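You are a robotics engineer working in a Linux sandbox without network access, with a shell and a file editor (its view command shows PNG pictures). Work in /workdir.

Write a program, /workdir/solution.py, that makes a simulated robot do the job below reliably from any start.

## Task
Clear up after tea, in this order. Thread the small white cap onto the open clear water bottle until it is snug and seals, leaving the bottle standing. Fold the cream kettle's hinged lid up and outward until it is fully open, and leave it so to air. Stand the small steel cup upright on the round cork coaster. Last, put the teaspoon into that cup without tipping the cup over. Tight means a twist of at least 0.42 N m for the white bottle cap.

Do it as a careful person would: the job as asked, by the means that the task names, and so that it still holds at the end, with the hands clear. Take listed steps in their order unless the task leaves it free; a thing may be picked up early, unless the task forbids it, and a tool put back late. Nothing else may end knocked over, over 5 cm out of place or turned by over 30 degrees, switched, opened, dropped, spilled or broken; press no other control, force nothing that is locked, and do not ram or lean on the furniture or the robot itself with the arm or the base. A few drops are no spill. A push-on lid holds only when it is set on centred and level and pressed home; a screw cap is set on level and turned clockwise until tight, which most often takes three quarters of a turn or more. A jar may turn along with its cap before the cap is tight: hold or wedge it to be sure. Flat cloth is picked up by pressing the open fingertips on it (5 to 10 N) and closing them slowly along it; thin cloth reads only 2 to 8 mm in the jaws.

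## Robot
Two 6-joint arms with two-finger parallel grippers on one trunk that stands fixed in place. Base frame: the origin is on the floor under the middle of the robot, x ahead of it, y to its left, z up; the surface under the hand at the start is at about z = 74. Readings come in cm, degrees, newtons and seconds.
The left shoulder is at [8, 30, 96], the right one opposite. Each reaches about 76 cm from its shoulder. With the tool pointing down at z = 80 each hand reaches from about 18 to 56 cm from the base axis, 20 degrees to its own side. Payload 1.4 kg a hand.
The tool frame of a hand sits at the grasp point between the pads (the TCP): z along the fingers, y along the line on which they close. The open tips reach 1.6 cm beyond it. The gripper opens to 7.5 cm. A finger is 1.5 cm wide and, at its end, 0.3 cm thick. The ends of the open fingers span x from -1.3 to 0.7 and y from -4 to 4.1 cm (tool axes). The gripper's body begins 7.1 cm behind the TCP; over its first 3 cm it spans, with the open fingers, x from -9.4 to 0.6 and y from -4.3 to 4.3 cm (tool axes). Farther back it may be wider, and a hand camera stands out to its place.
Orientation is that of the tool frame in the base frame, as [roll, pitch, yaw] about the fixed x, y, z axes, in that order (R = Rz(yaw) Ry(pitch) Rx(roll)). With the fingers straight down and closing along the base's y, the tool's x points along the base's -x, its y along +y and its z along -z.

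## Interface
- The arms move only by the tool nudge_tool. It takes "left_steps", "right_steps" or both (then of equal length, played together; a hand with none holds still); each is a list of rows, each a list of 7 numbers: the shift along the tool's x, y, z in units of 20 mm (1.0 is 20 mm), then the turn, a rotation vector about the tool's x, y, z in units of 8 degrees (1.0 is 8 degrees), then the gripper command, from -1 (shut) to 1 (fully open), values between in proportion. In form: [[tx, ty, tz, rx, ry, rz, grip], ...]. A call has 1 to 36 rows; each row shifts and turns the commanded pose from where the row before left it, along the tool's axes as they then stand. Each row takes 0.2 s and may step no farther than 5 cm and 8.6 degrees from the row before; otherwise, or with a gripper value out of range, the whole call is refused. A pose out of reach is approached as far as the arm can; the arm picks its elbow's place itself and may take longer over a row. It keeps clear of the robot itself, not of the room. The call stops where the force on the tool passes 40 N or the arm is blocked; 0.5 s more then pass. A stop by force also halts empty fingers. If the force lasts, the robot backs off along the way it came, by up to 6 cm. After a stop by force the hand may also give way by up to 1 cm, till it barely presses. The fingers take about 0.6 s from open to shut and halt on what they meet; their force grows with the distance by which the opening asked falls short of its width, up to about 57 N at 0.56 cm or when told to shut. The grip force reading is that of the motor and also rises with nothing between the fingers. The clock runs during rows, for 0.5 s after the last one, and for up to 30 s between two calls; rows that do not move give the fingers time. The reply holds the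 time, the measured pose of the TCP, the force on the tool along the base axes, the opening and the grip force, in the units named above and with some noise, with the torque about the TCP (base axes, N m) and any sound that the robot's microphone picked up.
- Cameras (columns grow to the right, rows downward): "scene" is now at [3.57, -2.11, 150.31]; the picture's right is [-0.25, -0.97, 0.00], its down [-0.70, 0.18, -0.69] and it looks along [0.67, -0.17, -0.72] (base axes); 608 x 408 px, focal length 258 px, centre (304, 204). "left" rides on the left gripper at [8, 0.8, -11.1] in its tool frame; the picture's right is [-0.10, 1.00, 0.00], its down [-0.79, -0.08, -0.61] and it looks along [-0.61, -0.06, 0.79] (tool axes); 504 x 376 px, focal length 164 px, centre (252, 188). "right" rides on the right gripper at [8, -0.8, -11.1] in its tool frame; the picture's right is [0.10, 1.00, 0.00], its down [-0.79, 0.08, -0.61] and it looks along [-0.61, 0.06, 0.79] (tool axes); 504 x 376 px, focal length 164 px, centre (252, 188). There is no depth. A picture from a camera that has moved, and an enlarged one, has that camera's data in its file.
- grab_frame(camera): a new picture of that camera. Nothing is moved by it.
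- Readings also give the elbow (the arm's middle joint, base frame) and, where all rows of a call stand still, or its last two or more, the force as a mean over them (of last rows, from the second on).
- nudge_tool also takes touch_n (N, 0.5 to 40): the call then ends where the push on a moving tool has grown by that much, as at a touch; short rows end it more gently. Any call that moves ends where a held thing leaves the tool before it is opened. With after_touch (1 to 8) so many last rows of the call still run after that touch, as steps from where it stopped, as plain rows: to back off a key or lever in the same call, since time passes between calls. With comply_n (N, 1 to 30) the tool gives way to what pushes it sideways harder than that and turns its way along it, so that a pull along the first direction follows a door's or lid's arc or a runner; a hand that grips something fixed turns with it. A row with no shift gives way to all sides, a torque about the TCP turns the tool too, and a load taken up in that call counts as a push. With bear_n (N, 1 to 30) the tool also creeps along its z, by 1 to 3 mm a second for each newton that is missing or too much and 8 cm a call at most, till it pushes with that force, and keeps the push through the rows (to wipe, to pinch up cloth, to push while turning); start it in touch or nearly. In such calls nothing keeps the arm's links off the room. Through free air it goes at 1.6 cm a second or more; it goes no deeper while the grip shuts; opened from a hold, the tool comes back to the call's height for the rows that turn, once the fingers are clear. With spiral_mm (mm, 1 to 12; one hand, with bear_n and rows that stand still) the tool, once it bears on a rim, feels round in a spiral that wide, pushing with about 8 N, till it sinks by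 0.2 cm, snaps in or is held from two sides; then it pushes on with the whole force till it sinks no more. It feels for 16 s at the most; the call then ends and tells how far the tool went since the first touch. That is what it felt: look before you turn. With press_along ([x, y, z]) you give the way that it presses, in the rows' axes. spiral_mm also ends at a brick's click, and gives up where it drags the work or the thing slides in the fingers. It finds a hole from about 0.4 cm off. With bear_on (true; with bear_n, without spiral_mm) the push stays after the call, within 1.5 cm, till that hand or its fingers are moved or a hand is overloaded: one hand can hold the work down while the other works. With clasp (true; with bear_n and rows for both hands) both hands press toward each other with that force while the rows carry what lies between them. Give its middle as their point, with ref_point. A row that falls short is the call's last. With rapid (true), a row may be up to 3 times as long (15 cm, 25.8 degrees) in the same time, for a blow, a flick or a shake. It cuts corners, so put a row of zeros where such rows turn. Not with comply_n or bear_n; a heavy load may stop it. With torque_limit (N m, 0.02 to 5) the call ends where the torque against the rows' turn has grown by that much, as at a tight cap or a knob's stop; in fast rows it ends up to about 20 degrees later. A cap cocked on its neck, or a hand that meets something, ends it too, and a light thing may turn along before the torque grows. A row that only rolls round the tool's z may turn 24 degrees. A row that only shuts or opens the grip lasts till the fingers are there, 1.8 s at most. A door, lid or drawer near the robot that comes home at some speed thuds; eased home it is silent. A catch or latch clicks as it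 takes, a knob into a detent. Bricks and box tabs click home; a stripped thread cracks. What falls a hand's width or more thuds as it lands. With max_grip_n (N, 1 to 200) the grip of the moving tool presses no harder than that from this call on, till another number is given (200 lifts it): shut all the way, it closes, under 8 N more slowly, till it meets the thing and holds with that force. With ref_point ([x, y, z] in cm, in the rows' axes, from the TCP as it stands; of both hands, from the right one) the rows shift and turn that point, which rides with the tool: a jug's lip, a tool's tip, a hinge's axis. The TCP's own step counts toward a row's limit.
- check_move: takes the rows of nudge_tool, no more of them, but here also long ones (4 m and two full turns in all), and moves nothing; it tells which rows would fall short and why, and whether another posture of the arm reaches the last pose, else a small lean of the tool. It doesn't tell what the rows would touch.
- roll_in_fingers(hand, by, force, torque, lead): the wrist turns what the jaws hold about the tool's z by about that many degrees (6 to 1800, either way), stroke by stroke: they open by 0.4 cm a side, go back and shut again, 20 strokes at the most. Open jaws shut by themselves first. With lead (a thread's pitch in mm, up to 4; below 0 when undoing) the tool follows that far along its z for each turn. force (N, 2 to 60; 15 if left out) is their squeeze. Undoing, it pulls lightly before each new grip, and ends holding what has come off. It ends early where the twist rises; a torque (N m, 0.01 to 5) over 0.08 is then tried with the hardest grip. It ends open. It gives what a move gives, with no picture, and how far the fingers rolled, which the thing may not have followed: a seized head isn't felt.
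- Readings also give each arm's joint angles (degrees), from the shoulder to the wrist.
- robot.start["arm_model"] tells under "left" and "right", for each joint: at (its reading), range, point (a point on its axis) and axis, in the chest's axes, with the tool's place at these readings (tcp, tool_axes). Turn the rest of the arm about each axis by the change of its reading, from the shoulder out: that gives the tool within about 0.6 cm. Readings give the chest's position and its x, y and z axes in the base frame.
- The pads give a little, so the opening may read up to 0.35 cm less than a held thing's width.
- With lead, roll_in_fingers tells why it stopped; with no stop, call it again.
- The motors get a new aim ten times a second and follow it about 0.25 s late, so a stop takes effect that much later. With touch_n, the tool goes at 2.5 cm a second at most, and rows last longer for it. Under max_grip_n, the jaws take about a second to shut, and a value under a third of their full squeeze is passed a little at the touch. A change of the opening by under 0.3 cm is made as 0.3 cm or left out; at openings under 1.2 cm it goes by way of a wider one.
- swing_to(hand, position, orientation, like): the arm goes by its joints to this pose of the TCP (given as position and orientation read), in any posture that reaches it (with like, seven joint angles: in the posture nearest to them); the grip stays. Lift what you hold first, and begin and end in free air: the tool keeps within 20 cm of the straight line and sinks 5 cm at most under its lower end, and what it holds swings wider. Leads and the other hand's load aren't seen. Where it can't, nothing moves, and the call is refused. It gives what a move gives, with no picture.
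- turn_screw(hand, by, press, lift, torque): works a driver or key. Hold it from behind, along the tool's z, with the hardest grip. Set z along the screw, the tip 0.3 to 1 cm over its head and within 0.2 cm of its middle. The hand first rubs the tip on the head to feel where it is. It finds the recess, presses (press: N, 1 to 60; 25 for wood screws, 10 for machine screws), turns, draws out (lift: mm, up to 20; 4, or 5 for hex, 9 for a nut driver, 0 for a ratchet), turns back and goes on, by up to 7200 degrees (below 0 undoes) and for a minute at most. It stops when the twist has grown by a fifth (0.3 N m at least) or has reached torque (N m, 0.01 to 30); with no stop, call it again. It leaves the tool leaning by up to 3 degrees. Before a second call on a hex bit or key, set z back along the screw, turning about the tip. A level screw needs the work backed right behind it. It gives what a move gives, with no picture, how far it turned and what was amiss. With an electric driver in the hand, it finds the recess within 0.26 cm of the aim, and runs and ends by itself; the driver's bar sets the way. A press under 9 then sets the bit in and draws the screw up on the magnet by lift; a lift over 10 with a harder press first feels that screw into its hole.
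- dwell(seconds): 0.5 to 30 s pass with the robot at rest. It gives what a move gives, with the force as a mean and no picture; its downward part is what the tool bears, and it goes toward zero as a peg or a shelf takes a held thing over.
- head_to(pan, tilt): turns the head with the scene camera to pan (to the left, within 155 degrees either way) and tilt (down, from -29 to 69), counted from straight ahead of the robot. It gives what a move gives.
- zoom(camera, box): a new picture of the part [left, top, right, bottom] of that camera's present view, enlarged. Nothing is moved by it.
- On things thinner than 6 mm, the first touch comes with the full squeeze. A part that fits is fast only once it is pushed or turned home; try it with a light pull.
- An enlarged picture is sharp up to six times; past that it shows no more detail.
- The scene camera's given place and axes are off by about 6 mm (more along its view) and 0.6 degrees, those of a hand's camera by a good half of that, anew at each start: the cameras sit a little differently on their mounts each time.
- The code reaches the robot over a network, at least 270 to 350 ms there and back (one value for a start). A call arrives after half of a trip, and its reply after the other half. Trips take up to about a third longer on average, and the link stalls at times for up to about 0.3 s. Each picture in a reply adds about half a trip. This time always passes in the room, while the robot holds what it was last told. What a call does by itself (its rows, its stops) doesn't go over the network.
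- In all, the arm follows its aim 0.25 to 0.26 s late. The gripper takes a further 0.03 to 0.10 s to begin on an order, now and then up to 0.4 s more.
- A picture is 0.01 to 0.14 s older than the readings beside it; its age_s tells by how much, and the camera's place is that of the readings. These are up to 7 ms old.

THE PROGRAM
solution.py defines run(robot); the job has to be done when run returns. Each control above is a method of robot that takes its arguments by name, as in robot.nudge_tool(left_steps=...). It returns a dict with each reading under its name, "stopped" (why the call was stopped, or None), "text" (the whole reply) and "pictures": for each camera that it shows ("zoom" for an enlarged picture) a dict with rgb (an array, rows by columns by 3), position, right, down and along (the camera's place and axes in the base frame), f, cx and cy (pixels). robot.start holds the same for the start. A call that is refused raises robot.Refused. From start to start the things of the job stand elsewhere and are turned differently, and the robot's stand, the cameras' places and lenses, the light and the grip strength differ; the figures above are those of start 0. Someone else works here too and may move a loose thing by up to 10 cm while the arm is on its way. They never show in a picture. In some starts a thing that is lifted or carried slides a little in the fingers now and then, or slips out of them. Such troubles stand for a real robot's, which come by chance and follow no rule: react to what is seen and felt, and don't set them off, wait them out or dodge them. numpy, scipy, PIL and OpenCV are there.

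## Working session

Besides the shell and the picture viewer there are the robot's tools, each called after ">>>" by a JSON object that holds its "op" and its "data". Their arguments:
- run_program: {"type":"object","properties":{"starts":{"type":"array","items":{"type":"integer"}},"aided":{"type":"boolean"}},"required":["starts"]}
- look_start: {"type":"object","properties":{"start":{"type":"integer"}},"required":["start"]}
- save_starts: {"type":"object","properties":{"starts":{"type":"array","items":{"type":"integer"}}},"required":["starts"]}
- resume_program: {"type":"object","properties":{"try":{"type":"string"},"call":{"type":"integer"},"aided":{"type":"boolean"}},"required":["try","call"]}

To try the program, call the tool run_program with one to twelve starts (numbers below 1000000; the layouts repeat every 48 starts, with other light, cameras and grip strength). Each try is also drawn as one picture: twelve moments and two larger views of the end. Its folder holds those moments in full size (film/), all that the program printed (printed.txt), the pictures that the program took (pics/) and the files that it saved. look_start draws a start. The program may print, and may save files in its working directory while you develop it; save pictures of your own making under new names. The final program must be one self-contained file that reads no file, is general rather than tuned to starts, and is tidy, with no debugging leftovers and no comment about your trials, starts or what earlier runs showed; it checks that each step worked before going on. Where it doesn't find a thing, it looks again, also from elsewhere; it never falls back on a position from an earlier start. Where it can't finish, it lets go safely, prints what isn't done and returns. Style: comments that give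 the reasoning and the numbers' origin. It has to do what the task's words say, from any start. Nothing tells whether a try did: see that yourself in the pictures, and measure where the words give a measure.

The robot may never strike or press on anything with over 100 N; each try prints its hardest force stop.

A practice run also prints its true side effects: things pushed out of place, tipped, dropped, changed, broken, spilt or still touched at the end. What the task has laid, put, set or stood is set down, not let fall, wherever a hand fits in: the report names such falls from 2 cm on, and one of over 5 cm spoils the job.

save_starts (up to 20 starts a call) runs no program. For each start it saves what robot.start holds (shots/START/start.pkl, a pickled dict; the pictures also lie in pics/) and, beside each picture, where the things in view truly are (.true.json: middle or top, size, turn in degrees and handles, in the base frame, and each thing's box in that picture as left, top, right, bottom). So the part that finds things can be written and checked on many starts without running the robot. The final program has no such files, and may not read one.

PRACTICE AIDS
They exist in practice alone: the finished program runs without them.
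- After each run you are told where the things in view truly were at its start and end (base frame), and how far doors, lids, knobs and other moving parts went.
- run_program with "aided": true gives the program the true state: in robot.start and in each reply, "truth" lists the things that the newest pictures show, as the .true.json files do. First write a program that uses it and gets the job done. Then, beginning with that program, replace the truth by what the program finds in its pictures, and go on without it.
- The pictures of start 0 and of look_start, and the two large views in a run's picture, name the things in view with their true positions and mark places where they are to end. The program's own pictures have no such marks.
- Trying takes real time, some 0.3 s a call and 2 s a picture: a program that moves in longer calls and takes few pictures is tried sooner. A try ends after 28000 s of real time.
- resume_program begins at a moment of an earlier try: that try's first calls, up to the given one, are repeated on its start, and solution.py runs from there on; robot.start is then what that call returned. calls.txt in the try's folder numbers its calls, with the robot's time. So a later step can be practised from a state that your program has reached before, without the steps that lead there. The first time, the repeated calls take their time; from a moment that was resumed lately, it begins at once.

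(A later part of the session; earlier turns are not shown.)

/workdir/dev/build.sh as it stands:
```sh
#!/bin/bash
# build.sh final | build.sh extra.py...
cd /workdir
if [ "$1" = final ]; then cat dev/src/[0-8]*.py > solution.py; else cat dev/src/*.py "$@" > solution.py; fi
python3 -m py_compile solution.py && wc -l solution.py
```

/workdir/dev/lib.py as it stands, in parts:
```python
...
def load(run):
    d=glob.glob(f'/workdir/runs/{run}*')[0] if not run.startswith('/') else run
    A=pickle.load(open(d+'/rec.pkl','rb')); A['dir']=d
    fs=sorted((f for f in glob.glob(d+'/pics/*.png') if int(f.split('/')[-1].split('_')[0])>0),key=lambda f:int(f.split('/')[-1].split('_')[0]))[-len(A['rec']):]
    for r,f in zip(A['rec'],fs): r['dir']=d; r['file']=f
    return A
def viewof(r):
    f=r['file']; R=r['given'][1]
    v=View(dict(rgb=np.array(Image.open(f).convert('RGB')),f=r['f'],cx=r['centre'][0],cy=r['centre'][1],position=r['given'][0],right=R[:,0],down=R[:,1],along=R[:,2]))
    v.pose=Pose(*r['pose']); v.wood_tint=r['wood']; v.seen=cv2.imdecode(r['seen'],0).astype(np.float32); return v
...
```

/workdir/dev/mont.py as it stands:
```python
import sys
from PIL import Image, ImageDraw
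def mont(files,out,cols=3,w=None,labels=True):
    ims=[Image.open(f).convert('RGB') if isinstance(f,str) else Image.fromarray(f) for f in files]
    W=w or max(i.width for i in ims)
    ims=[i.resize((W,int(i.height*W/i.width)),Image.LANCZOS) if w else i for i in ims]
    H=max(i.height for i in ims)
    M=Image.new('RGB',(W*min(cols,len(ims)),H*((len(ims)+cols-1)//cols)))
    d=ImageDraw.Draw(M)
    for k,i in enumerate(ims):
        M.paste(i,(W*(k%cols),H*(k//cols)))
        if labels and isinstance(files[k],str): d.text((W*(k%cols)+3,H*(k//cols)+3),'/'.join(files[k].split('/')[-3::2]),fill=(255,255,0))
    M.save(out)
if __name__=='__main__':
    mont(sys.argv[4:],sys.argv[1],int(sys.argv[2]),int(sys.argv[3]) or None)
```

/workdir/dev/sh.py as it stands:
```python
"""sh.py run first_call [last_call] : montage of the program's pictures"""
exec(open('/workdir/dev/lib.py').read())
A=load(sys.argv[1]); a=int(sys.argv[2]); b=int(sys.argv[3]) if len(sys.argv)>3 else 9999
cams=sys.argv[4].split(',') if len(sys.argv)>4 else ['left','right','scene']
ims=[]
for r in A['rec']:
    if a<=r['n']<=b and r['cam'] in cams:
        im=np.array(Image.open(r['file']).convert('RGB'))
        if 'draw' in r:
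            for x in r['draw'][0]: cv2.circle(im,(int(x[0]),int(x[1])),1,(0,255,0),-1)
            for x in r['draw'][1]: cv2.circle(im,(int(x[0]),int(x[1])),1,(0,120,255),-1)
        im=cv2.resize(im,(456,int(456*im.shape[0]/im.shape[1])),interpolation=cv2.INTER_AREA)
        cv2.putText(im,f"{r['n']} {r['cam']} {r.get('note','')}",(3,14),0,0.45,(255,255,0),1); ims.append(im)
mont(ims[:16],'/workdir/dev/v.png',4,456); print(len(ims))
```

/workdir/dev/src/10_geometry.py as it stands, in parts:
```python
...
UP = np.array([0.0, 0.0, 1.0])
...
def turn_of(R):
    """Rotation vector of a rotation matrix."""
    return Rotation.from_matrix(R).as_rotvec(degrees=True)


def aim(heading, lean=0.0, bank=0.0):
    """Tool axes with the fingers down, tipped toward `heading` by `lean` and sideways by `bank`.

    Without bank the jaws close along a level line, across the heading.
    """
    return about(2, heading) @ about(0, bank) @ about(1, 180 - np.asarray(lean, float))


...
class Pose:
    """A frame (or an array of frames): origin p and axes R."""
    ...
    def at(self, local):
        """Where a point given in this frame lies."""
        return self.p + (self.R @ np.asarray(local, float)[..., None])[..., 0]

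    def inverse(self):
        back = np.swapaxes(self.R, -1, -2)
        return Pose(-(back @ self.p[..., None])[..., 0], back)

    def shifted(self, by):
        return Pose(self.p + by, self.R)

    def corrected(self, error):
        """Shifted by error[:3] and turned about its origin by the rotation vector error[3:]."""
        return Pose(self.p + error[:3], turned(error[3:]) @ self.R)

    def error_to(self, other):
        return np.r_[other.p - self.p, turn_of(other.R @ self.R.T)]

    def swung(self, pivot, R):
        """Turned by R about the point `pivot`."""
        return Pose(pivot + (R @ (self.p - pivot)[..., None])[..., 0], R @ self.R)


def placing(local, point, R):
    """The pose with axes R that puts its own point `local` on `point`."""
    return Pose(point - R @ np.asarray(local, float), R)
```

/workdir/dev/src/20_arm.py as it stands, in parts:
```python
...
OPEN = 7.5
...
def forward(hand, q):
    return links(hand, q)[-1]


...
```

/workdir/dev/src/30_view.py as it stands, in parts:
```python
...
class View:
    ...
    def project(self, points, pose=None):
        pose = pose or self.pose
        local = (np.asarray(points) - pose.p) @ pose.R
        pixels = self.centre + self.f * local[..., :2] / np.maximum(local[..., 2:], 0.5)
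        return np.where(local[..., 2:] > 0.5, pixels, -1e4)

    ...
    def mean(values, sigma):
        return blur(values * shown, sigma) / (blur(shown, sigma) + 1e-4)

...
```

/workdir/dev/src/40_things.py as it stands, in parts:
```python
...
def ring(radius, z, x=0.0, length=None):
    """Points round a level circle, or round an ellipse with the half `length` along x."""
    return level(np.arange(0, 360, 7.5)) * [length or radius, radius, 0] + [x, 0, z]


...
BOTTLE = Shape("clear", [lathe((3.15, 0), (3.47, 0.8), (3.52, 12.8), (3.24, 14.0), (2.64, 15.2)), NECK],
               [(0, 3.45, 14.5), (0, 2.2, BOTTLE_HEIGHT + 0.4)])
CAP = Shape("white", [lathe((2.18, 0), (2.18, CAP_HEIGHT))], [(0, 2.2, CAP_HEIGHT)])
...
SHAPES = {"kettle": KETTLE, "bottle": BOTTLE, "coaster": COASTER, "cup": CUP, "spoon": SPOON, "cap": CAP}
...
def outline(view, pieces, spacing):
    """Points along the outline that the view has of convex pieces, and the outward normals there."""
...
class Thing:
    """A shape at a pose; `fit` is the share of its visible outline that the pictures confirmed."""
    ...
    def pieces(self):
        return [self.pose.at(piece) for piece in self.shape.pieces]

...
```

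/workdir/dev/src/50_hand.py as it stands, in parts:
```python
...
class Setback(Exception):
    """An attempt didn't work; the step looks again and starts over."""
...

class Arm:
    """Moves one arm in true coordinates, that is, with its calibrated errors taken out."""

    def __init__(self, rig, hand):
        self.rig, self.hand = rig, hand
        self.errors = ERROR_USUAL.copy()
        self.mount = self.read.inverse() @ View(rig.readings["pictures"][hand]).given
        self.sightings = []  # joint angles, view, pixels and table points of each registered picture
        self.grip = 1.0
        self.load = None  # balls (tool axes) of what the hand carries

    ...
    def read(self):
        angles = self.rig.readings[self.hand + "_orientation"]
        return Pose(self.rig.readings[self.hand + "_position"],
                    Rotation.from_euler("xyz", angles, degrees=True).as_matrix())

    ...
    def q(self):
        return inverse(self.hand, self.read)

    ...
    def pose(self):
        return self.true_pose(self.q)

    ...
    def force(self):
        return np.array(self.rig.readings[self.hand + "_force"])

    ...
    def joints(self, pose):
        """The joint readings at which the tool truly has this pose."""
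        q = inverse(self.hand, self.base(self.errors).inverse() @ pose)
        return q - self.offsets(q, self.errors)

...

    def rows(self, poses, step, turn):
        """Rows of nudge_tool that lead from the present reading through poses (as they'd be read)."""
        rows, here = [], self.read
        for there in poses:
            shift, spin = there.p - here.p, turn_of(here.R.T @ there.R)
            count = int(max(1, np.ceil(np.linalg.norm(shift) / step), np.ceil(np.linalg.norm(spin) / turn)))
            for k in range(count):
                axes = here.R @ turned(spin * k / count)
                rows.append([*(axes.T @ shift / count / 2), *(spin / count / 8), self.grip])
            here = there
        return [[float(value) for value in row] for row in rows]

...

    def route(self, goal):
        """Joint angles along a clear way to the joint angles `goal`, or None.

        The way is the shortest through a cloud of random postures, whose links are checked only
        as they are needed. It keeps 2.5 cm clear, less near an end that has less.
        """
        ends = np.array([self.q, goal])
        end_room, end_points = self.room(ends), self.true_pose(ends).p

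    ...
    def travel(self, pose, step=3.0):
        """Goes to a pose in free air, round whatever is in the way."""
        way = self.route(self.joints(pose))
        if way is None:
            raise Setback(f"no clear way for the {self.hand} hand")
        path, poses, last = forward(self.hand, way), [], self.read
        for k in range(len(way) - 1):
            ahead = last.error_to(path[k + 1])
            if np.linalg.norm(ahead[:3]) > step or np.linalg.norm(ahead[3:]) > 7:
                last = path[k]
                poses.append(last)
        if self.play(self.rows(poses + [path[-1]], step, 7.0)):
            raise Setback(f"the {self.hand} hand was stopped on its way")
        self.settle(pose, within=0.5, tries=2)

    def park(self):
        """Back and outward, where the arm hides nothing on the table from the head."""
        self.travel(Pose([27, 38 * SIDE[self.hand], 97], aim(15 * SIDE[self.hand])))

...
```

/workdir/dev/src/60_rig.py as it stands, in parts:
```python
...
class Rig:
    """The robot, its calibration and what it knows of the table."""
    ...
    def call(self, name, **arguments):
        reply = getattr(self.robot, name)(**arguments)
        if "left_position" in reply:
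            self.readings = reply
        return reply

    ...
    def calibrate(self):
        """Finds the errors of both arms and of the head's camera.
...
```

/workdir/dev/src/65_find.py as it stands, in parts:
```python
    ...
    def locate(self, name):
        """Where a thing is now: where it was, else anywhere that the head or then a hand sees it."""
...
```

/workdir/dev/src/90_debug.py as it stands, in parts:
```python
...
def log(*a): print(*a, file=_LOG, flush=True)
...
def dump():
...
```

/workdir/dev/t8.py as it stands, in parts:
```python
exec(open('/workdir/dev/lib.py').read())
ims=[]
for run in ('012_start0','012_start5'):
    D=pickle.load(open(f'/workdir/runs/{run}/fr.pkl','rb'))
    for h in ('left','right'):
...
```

View /workdir/dev/v.png

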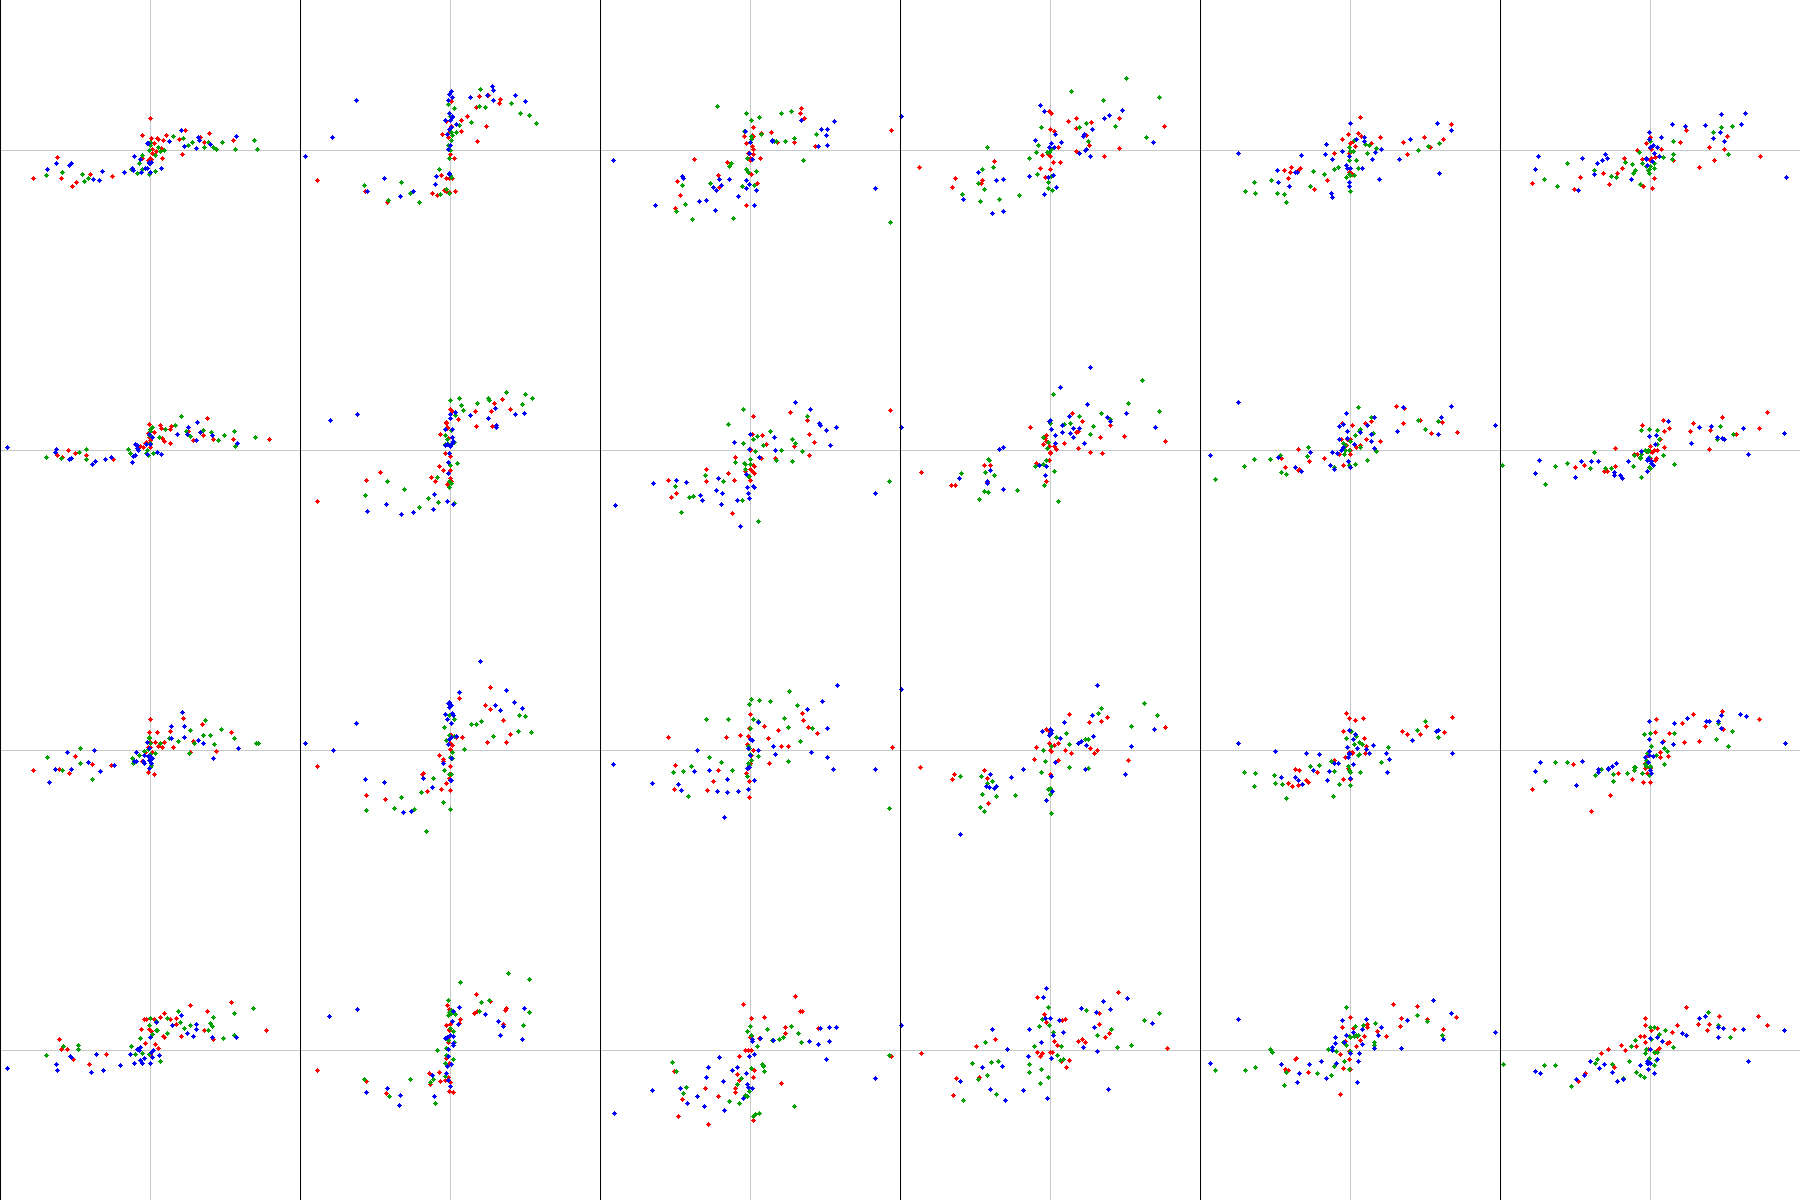

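```bash
cd /workdir && cat > dev/t9.py <<'E'
exec(open('/workdir/dev/lib.py').read())
for run in ('012_start0','012_start5'):
    D=pickle.load(open(f'/workdir/runs/{run}/fr.pkl','rb'))
    for h in ('left','right'):
        d=[x for x in D if x['h']==h]; qc=np.array([x['qc'] for x in d]); q=np.array([x['q'] for x in d])
        ok=np.abs(np.diff(qc,axis=0)).max(1)<20
        def pred(p): return np.clip(q[:-1],qc[1:]-p[:6]-p[6:],qc[1:]-p[:6]+p[6:])
        p=least_squares(lambda p:(pred(p)-q[1:])[ok].ravel(),np.r_[np.zeros(6),np.full(6,.4)]).x
        r=(q[1:]-pred(p))[ok]; P=forward(h,q[1:]).p-forward(h,pred(p)).p
        print(run,h,'off',p[:6],'band',p[6:],'res',r.std(0),'cart',P[ok].std(0))
        amp=np.abs(np.diff(qc,axis=0)).max(1)
        print('   cart by size',[np.linalg.norm(P[(amp>a)&(amp<=b)],axis=1).mean().round(2) for a,b in((-1,1e-3),(1e-3,1),(1,3),(3,20))])
        print('   corr',np.corrcoef(r.T)[[1,1,2,0,0,4],[2,3,3,4,5,5]],'lag',[np.corrcoef(r[1:,j],r[:-1,j])[0,1].round(2) for j in range(6)])
        # torque from the reading against the error
        tau=[]
        for x in d:
            T=forward(h,x['q']); J=np.array([T.error_to(forward(h,x['q']+0.01*np.eye(6)[j]))/0.01 for j in range(6)])
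            tau.append(J[:,:3]@np.array(x['F'])*0.573+J[:,3:]@np.array(x['T']))
        tau=np.array(tau); e=qc-q
        print('   tau/e',[(np.polyfit(e[:,j],tau[:,j],1)[0].round(2),np.corrcoef(e[:,j],tau[:,j])[0,1].round(2)) for j in range(6)].__repr__().replace('np.float64',''))
E
python3 dev/t9.py | sed 's/np.float64//g'
```

```text
012_start0 left off [-0.1   0.05 -0.18 -0.08 -0.16 -0.09] band [0.22 0.64 0.44 0.41 0.25 0.23] res [0.09 0.11 0.17 0.21 0.16 0.15] cart [0.06 0.07 0.1 ]
   cart by size [(0.05), (0.11), (0.14), (0.12)]
   corr [-0.3   0.06 -0.58  0.42  0.28  0.2 ] lag [(0.18), (0.26), (0.01), (0.22), (0.08), (0.03)]
   tau/e [((-0.98), (-0.64)), ((-0.46), (-0.35)), ((-2.17), (-0.77)), ((0.28), (0.16)), ((-0.09), (-0.21)), ((-0.05), (-0.21))]
012_start0 right off [ 0.09 -0.05 -0.2   0.01  0.08  0.01] band [0.16 0.62 0.41 0.39 0.26 0.24] res [0.08 0.12 0.18 0.21 0.13 0.11] cart [0.07 0.06 0.1 ]
   cart by size [(0.06), (0.12), (0.14), (0.13)]
   corr [-0.35  0.1  -0.53  0.46  0.22  0.22] lag [(0.0), (0.22), (-0.02), (-0.06), (0.02), (-0.03)]
   tau/e [((-0.84), (-0.39)), ((-0.51), (-0.41)), ((-1.86), (-0.65)), ((0.29), (0.16)), ((-0.12), (-0.18)), ((-0.13), (-0.44))]
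012_start5 left off [-0.01 -0.06 -0.01 -0.17 -0.09  0.  ] band [0.19 0.6  0.36 0.39 0.26 0.34] res [0.12 0.18 0.25 0.22 0.16 0.13] cart [0.08 0.08 0.13]
   cart by size [(0.08), (0.14), (0.15), (0.19)]
   corr [-0.46  0.26 -0.66  0.56  0.33  0.23] lag [(0.27), (0.24), (0.27), (-0.17), (-0.1), (0.14)]
   tau/e [((-0.94), (-0.57)), ((-0.3), (-0.26)), ((-1.37), (-0.48)), ((0.11), (0.06)), ((-0.19), (-0.37)), ((-0.08), (-0.36))]
012_start5 right off [ 0.14  0.01 -0.17  0.03  0.04  0.02] band [0.23 0.55 0.46 0.34 0.3  0.29] res [0.12 0.13 0.2  0.25 0.15 0.13] cart [0.08 0.08 0.14]
   cart by size [(0.11), (0.14), (0.17), (0.17)]
   corr [-0.19  0.16 -0.53  0.42  0.27  0.22] lag [(0.28), (0.23), (0.14), (-0.09), (-0.16), (-0.08)]
   tau/e [((-0.72), (-0.54)), ((-0.46), (-0.32)), ((-1.58), (-0.58)), ((0.05), (0.03)), ((-0.11), (-0.19)), ((-0.09), (-0.36))]
```

```bash
cd /workdir && python3 - <<'E'
p='/workdir/dev/src/50_hand.py'; s=open(p).read()
a=s.index("    def rows(self, poses, step, turn):"); b=s.index("    def route(self, goal):")
s=s[:a]+'''    def follow(self, way, push=None, **options):
        """Takes the joints through the readings `way`, a row each; returns why it was stopped, or None.

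        Each joint's command runs ahead of it by its friction, and by what it takes to `push`.
        """
        last, commands = self.q, []
        lead = np.clip(inverse(self.hand, self.command) - last, -FRICTION, FRICTION)
        for q in way:
            lead, last = np.clip(lead + 8 * (q - last), -FRICTION, FRICTION), q
            commands.append(forward(self.hand, q + lead + (0 if push is None else self.give(q, push))))
        path = between_poses([self.command] + commands, 4.5, 8.0)
        for first in range(0, len(path) - 1, 36):
            part = path[first:first + 37]
            rows = [[*(a.R.T @ (b.p - a.p) / 2).tolist(), *(turn_of(a.R.T @ b.R) / 8).tolist(), self.grip]
                    for a, b in zip(part, part[1:])]
            stopped = self.rig.call("nudge_tool", **{self.hand + "_steps": rows}, **options)["stopped"]
            self.command = part[-1]
            if stopped:  # the command then stays on the path, where the tool has got to
                self.command = min(between_poses(part, 0.1, 0.5), key=self.read.distance)
                return stopped
        return None

    def give(self, q, push):
        """How far the joints give under a force (N) and a torque (N m) of the tool, in base axes."""
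        here = forward(self.hand, q)
        slopes = np.array([here.error_to(forward(self.hand, q + 0.1 * step)) * 10 for step in np.eye(6)])
        return slopes @ (np.asarray(push) * np.repeat([np.degrees(0.01), 1], 3)) / STIFFNESS

    def slide(self, *poses, step=1.5, turn=5.0, **options):
        """Straight through true poses, by at most `step` cm and `turn` degrees in 0.2 s."""
        return self.follow([self.joints(pose) for pose in between_poses([self.pose, *poses], step, turn)[1:]], **options)

    def glide(self, way, **options):
        """Follows a way through free air. There, how the joints lag shows where the command truly lies."""
        before = way[-2] if len(way) > 1 else self.q
        if self.follow(way, **options):
            raise Setback(f"the {self.hand} hand met something")
        lead = inverse(self.hand, self.command) - self.q
        moving = (np.abs(way[-1] - before) > 0.3) & (np.abs(self.q - before) > 0.15)
        lead = np.where(moving, (lead + FRICTION * np.sign(way[-1] - before)) / 2, lead)
        self.command = forward(self.hand, self.q + np.clip(lead, -FRICTION - 0.2, FRICTION + 0.2))

    def reach(self, pose, within=0.12, step=1.5, **options):
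        """Straight through free air to a true pose. The motors scatter by about 1 mm, so it may take tries."""
        for _ in range(6):
            self.glide([self.joints(on) for on in between_poses([self.pose, pose], step, 5.0)[1:]], **options)
            if self.pose.distance(pose) < within:
                break
            options = {}

    def jaws(self, gap, squeeze=None):
        """Sets the opening; with `squeeze` (N) the jaws shut and hold with that force."""
        self.grip = float(np.clip(2 * gap / OPEN - 1, -1, 1))
        options = {} if squeeze is None else {"max_grip_n": squeeze}
        self.rig.call("nudge_tool", **{self.hand + "_steps": [[0.0] * 6 + [self.grip]]}, **options)

'''+s[b:]
a=s.index("        path, poses, last = forward(self.hand, way)"); b=s.index("    def park(self):")
s=s[:a]+'''        path, kept = forward(self.hand, way), [0]
        for k in range(1, len(way) - 1):
            if path[kept[-1]].distance(path[k + 1], per_degree=step / 7) > step:
                kept.append(k)
        self.glide(way[kept[1:] + [len(way) - 1]])
        if self.pose.distance(pose) > 0.4:
            self.reach(pose, within=0.4)

'''+s[b:]
s=s.replace('''

class Arm:''','''# Measured on the joints: the lag (degrees) at which each begins to move, and its stiffness (N m a degree).
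FRICTION = np.array([0.2, 0.6, 0.42, 0.38, 0.27, 0.27])
STIFFNESS = np.array([1.4, 1.4, 1.4, 0.18, 0.18, 0.18])


class Arm:''')
s=s.replace("        self.grip = 1.0\n","        self.command, self.grip = self.read, 1.0\n")
open(p,'w').write(s)
p='/workdir/dev/src/10_geometry.py'; s=open(p).read()
s=s.replace('''    def swung(self''','''    def distance(self, other, per_degree=0.1):
        error = self.error_to(other)
        return max(np.linalg.norm(error[:3]), per_degree * np.linalg.norm(error[3:]))

    def swung(self''')
s+='''

def between_poses(poses, step, turn):
    """The poses with as many more between them as keep each step within `step` cm and `turn` degrees."""
    path = [poses[0]]
    for here, there in zip(poses, poses[1:]):
        count = max(1, int(np.ceil(here.distance(there, step / turn) / step)))
        path += [here.corrected(here.error_to(there) * k / count) for k in range(1, count + 1)]
    return path
'''
open(p,'w').write(s)
E
cat > dev/e7.py <<'E'
def run(robot):
    rig=Rig(robot); out=[]
    try:
        rig.calibrate()
        for n in SHAPES: rig.locate(n)
        arm=rig.arms['left']; arm.jaws(0)
        for x,y,hd,lean,bank in ((36,26,0,0,0),(46,28,0,45,0),(38,26,0,15,30)):
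            P=placing([-0.3,0,1.6],np.array([x,y,74.]),aim(hd,lean,bank))
            arm.travel(P.shifted(5*UP)); log('travel miss',arm.pose.error_to(P.shifted(5*UP)))
            for up in (3,4,1.5):
                arm.reach(P.shifted(up*UP),within=9); log('reach miss',arm.pose.error_to(P.shifted(up*UP)))
            for up in (0.7,0.3,0,-0.4,-0.8,-1.3,-2,-1.3,-0.4):
                arm.follow([arm.joints(P.shifted(up*UP))]); r=rig.call('dwell',seconds=1)
                out.append(dict(up=up,q=arm.q,qc=inverse('left',arm.command),F=r['left_force'],T=r['left_ft_torque']))
                log('press',up,arm.pose.error_to(P),'lead',out[-1]['qc']-arm.q,r['left_force'],r['left_ft_torque'])
            arm.slide(P.shifted(5*UP))
    finally: dump(); _pk.dump(out,open('st.pkl','wb'))
E
dev/build.sh dev/e7.py
```

```text
1082 solution.py
```

>>> {"op": "run_program", "data": {"starts": [0]}}

```text
start 0: the program ran to its end; ended at 188 s after 119 calls; force stops 1, the hardest at 43 N; side effects: none; picture: runs/013_start0/film.png
truly, at the start (base frame, cm): water bottle middle [45.2, 2.3, 82.9], turned 82.0 degrees; kettle lid middle [65.2, -9.9, 93.9], turned to -0.0 degrees (shut 0.0, open 82.0); steel cup middle [46.9, -33.3, 76.6], turned 36.0 degrees; coaster middle [47.6, -8.7, 74.3], turned 169.0 degrees; teaspoon middle [36.5, -13.0, 74.7], turned 81.0 degrees; white bottle cap middle [54.9, 16.0, 74.8], turned -180.0 degrees; wipe pack lid middle [69.5, 36.5, 79.0], turned to -0.0 degrees (shut 0.0, open 150.0); wet wipe pack middle [69.5, 36.5, 76.6], turned 112.0 degrees; battery middle [55.5, -56.0, 74.5], turned 90.0 degrees; battery middle [58.0, -56.0, 74.5], turned -100.0 degrees; kettle switch middle [70.4, -19.7, 76.2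], turned to -0.0 degrees (shut 0.0, open 14.0); kettle middle [68.0, -10.0, 83.8], turned 0.0 degrees; drying cloth middle [72.9, -42.2, 74.1], its own corners [[83.5, -26.3, 74.2], [57.9, -31.3, 74.5], [62.7, -57.2, 74.1], [88.2, -52.1, 74.3]], 100% lying open; used battery box middle [53.0, -65.5, 76.2], turned -180.0 degrees
truly, at the end (base frame, cm): water bottle middle [45.2, 2.3, 82.9], turned 82.0 degrees; kettle lid middle [65.2, -9.9, 93.9], turned to -0.0 degrees (shut 0.0, open 82.0); steel cup middle [46.9, -33.3, 76.6], turned 36.0 degrees; coaster middle [47.6, -8.7, 74.3], turned 169.0 degrees; teaspoon middle [36.5, -13.0, 74.7], turned 81.0 degrees; white bottle cap middle [54.9, 16.0, 74.8], turned -180.0 degrees; wipe pack lid middle [69.5, 36.5, 79.0], turned to -0.0 degrees (shut 0.0, open 150.0); wet wipe pack middle [69.5, 36.5, 76.6], turned 112.0 degrees; battery middle [55.5, -56.0, 74.5], turned 90.0 degrees; battery middle [58.0, -56.0, 74.5], turned -100.0 degrees; used battery box middle [53.0, -65.5, 76.2], turned -180.0 degrees
truly, parts that move: kettle lid turns from 0 (shut) to 82 (open) degrees: -0 at the start, -0 to -0 on the way, -0 at the end; wipe pack lid turns from 0 (shut) to 150 (open) degrees: -0 at the start, -0 to -0 on the way, -0 at the end; kettle switch turns from 0 (shut) to 14 (open) degrees: -0 at the start, -0 to -0 on the way, -0 at the end
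```

```bash
cd /workdir && grep -E "^(press|travel|reach)|stopped" runs/013_start0/log.txt | cut -c1-260; cat > dev/t10.py <<'E'
exec(open('/workdir/dev/lib.py').read())
d=pickle.load(open('/workdir/runs/013_start0/st.pkl','rb')); h='left'
for x in d:
    T=forward(h,x['q']); J=np.array([T.error_to(forward(h,x['q']+0.01*np.eye(6)[j]))/0.01 for j in range(6)])
    x['tau']=-(J[:,:3]@np.array(x['F'])*0.573+J[:,3:]@np.array(x['T'])); x['e']=x['qc']-x['q']
for g in range(3):
    for x in d[9*g:9*g+9][::2]: print(x['up'],x['tau'],x['e'])
E
python3 dev/t10.py
```

```text
travel miss [ 0.09  0.07 -0.    0.05  0.09  0.29]
reach miss [ 0.06 -0.04 -0.08  0.07  0.1  -0.31]
reach miss [ 0.11  0.    0.05 -0.01 -0.5  -0.01]
reach miss [-0.07  0.    0.03 -0.24  0.09 -0.01]
press 0.7 [-0.04 -0.07 -0.76  0.15  0.1  -0.01] lead [ 0.    0.73  0.41 -0.39  0.13  0.08] [0.4, -1.3, 1.3] [0.04, 0.01, 0.02]
press 0.3 [-0.02  0.02 -0.37 -0.14  0.09  0.09] lead [-0.09  0.73  0.41 -0.45 -0.12 -0.25] [1.1, -0.2, 2.4] [-0.01, 0.0, -0.04]
press 0 [-0.07 -0.03 -0.07 -0.03  0.1  -0.31] lead [ 0.13  0.69  0.5  -0.47  0.31  0.14] [0.0, 0.1, 1.1] [0.02, 0.04, -0.03]
press -0.4 [-0.06  0.05  0.07  0.25  0.21 -0.01] lead [-0.23  1.21  0.42 -0.76  0.04  0.25] [-1.2, 0.4, 4.5] [0.06, -0.05, 0.03]
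press -0.8 [-0.06  0.08  0.09  0.15  0.3  -0.01] lead [-0.15  1.9   0.42 -1.37 -0.39  0.14] [0.1, 1.2, 7.2] [-0.02, -0.07, -0.04]
press -1.3 [-0.06 -0.03  0.09  0.16  0.21 -0.21] lead [ 0.04  2.67  0.6  -2.42 -0.4   0.33] [-0.7, 0.4, 10.1] [0.03, -0.08, 0.02]
press -2 [-0.06  0.08  0.12  0.06  0.2  -0.01] lead [-0.12  3.77  0.77 -3.7  -0.3   0.36] [-2.8, 1.6, 16.0] [-0.01, -0.12, 0.03]
press -1.3 [-0.09  0.    0.09  0.06  0.2  -0.11] lead [ 0.15  2.61  0.73 -2.5  -0.3   0.33] [0.1, 0.2, 11.0] [0.02, -0.09, 0.01]
press -0.4 [-0.06  0.11  0.07  0.06  0.2  -0.01] lead [-0.04  1.19  0.47 -0.82 -0.31  0.43] [0.0, 0.4, 3.7] [-0.05, -0.03, 0.02]
travel miss [ 0.06 -0.02 -0.05  0.    0.14 -0.21]
reach miss [ 0.06 -0.09  0.07  0.08 -0.16 -0.04]
reach miss [-0.04 -0.04 -0.03  0.07  0.04 -0.04]
reach miss [-0.18  0.01 -0.1   0.15  0.15 -0.17]
press 0.7 [ 0.14  0.01 -0.72 -0.11 -0.37 -0.05] lead [-0.1   0.89  0.41 -1.04 -0.1   0.31] [-0.4, 0.9, 3.2] [-0.04, 0.12, 0.0]
press 0.3 [ 0.14 -0.07 -0.68 -0.11 -0.37 -0.15] lead [ 0.17  1.8   0.06 -1.92  0.42  0.29] [-4.9, -0.6, 8.8] [0.02, 0.09, 0.05]
press 0 [ 0.12  0.04 -0.67 -0.14 -0.08  0.15] lead [ 0.03  2.43 -0.7  -2.02  0.34  0.15] [-8.4, 0.7, 13.2] [0.03, 0.03, 0.0]
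press -0.4 [ 0.1  -0.07 -0.64  0.    0.14 -0.21] lead [ 0.14  3.32 -0.91 -2.49  0.38 -0.17] [-12.1, 0.8, 19.3] [0.07, 0.02, -0.01]
press -0.8 [ 0.12  0.04 -0.6  -0.23  0.21  0.08] lead [-0.02  4.24 -1.07 -3.17  0.52  0.17] [-16.1, 0.9, 24.3] [0.05, 0.03, 0.06]
  #87 141.0 l n=1 [44.45 28.1  75.64] F [-1.2, 0.2, 1.6] T [-0.01, 0.08, -0.01] g 0.0 0.2  stops so far: 1, the hardest at 43 N|stopped in row 1 (left hand): the force on the tool passed its limit at 43 N (the readings are from after the stop); the commanded p
press -1.3 [ 0.2  -0.1  -0.73 -0.24  0.31 -0.12] lead [-0.22  4.61 -1.36 -3.15  0.53  0.17] [-1.9, 0.5, 2.0] [0.05, 0.04, 0.02]
press -2 [ 0.13 -0.11 -0.64 -0.05  0.93 -0.31] lead [-0.27  7.25 -2.05 -4.49  0.52 -0.18] [-11.7, 0.5, 19.6] [0.06, 0.06, 0.04]
press -1.3 [ 0.15 -0.12 -0.67 -0.05  0.93 -0.31] lead [-0.28  5.53 -1.87 -2.94  0.51  0.36] [-7.1, -0.2, 10.2] [0.02, 0.0, 0.04]
press -0.4 [ 0.27 -0.11 -0.74 -0.09  0.43 -0.28] lead [-0.25  3.66 -1.57 -1.88  0.52  0.35] [0.2, -0.3, -1.6] [-0.03, -0.09, -0.01]
travel miss [ 0.05  0.01 -0.19  0.04  0.05 -0.41]
reach miss [ 0.02 -0.07 -0.15  0.12  0.14 -0.09]
reach miss [ 0.1  -0.1   0.05 -0.12 -0.34 -0.04]
reach miss [-0.06 -0.08 -0.05 -0.18  0.16  0.03]
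press 0.7 [-0.05 -0.07 -0.72 -0.09  0.06  0.06] lead [-0.29  0.61  0.4  -0.26  0.37 -0.46] [-0.9, 0.8, 1.5] [0.03, 0.07, -0.02]
press 0.3 [ 0.02 -0.07 -0.38 -0.09  0.06  0.06] lead [-0.25  0.81  0.24 -0.32  0.37 -0.41] [0.5, 0.1, 0.7] [0.0, 0.03, 0.0]
press 0 [ 0.03 -0.06 -0.26 -0.1  -0.04  0.06] lead [-0.25  1.07 -0.49 -0.8   0.34 -0.4 ] [-2.8, 2.4, 2.4] [-0.08, 0.0, 0.04]
press -0.4 [ 0.03 -0.06 -0.24 -0.2  -0.04  0.14] lead [-0.2   1.72 -0.45 -1.49  0.43 -0.44] [-4.3, 2.6, 5.5] [-0.1, -0.02, 0.07]
press -0.8 [ 0.02 -0.12 -0.21 -0.68  0.01  0.21] lead [-0.09  2.21 -0.34 -2.25  0.9  -0.44] [-5.1, 1.0, 8.2] [-0.1, -0.07, 0.05]
press -1.3 [ 0.01 -0.2  -0.2  -1.11 -0.25  0.32] lead [ 0.32  2.82  0.81 -3.51  1.18 -0.58] [-1.2, -3.4, 10.8] [0.01, 0.04, 0.07]
press -2 [ 0.02 -0.18 -0.15 -1.61 -0.21  0.7 ] lead [ 0.59  3.9   0.75 -4.58  1.65 -0.74] [-3.8, -3.2, 15.1] [0.0, 0.03, 0.12]
press -1.3 [ 0.02 -0.18 -0.18 -1.61 -0.21  0.7 ] lead [ 0.59  2.68  0.77 -3.38  1.65 -0.74] [-0.5, -4.0, 11.7] [-0.04, 0.02, 0.02]
press -0.4 [ 0.02 -0.18 -0.22 -1.61 -0.21  0.7 ] lead [ 0.6   1.14  0.73 -1.81  1.65 -0.73] [0.9, -4.6, 4.5] [0.12, 0.0, -0.03]
0.7 [ 0.34  0.44  0.37  0.04 -0.19  0.08] [ 0.    0.73  0.41 -0.39  0.13  0.08]
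0 [ 0.    0.26  0.09 -0.1   0.02 -0.03] [ 0.13  0.69  0.5  -0.47  0.31  0.14]
-0.8 [-0.31  2.03  0.93 -0.32  0.1  -0.09] [-0.15  1.9   0.42 -1.37 -0.39  0.14]
-2 [-0.37  3.88  0.8  -1.45  0.02 -0.03] [-0.12  3.77  0.77 -3.7  -0.3   0.36]
-0.4 [-0.14  1.03  0.46 -0.18 -0.03  0.  ] [-0.04  1.19  0.47 -0.82 -0.31  0.43]
0.7 [-0.33  0.94  0.41  0.2   0.11 -0.  ] [-0.1   0.89  0.41 -1.04 -0.1   0.31]
0 [-0.08  2.94 -0.75 -0.08  0.04 -0.03] [ 0.03  2.43 -0.7  -2.02  0.34  0.15]
-0.8 [-0.05  5.29 -1.65 -0.22  0.05  0.01] [-0.02  4.24 -1.07 -3.17  0.52  0.17]
-2 [ 0.01  4.5  -0.8   0.13  0.03 -0.  ] [-0.27  7.25 -2.05 -4.49  0.52 -0.18]
-0.4 [ 0.12 -0.44 -0.18 -0.07 -0.07  0.02] [-0.25  3.66 -1.57 -1.88  0.52  0.35]
0.7 [-0.18  0.11 -0.36 -0.39  0.17 -0.12] [-0.29  0.61  0.4  -0.26  0.37 -0.46]
0 [-0.64 -0.03 -1.15 -0.85  0.28 -0.1 ] [-0.25  1.07 -0.49 -0.8   0.34 -0.4 ]
-0.8 [-0.13  1.33 -1.05 -1.36  0.4  -0.12] [-0.09  2.21 -0.34 -2.25  0.9  -0.44]
-2 [ 1.02  3.7   0.8  -1.15  0.49 -0.13] [ 0.59  3.9   0.75 -4.58  1.65 -0.74]
-0.4 [ 1.39  1.75  1.57  0.35 -0.12  0.03] [ 0.6   1.14  0.73 -1.81  1.65 -0.73]
```

```bash
cd /workdir
cat > dev/t11.py <<'E'
exec(open('/workdir/dev/lib.py').read())
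A=load('011_start0'); R={r['n']:r for r in A['rec']}
B=Thing(BOTTLE,Pose([46.13,2.22,74],np.eye(3))); ims=[]
held=Pose([0.47,0,1.92],aim(0,40).T)
for n in (101,108):
    r=R[n]; v=viewof(r); T=Pose(*r['arms']['left'][:2]); C=Thing(CAP,T@held); im=v.rgb.copy()
    for t in (B,C):
        for a in v.project(outline(v,t.pieces(),0.15)[0]): cv2.circle(im,tuple(int(x) for x in a),1,(0,255,0),-1)
    for a in v.project(np.vstack([B.pose.at(ring(1.9,17.9)),C.pose.at(ring(2.15,1.7))])): cv2.circle(im,tuple(int(x) for x in a),1,(255,0,0),-1)
    ims+=[im,np.dstack([np.uint8(np.clip((v.pale+1.2)*170,0,255))]*3)]
mont(ims,'dev/v.png',2,756)
E
python3 dev/t11.py
```

```text
(no output)
```

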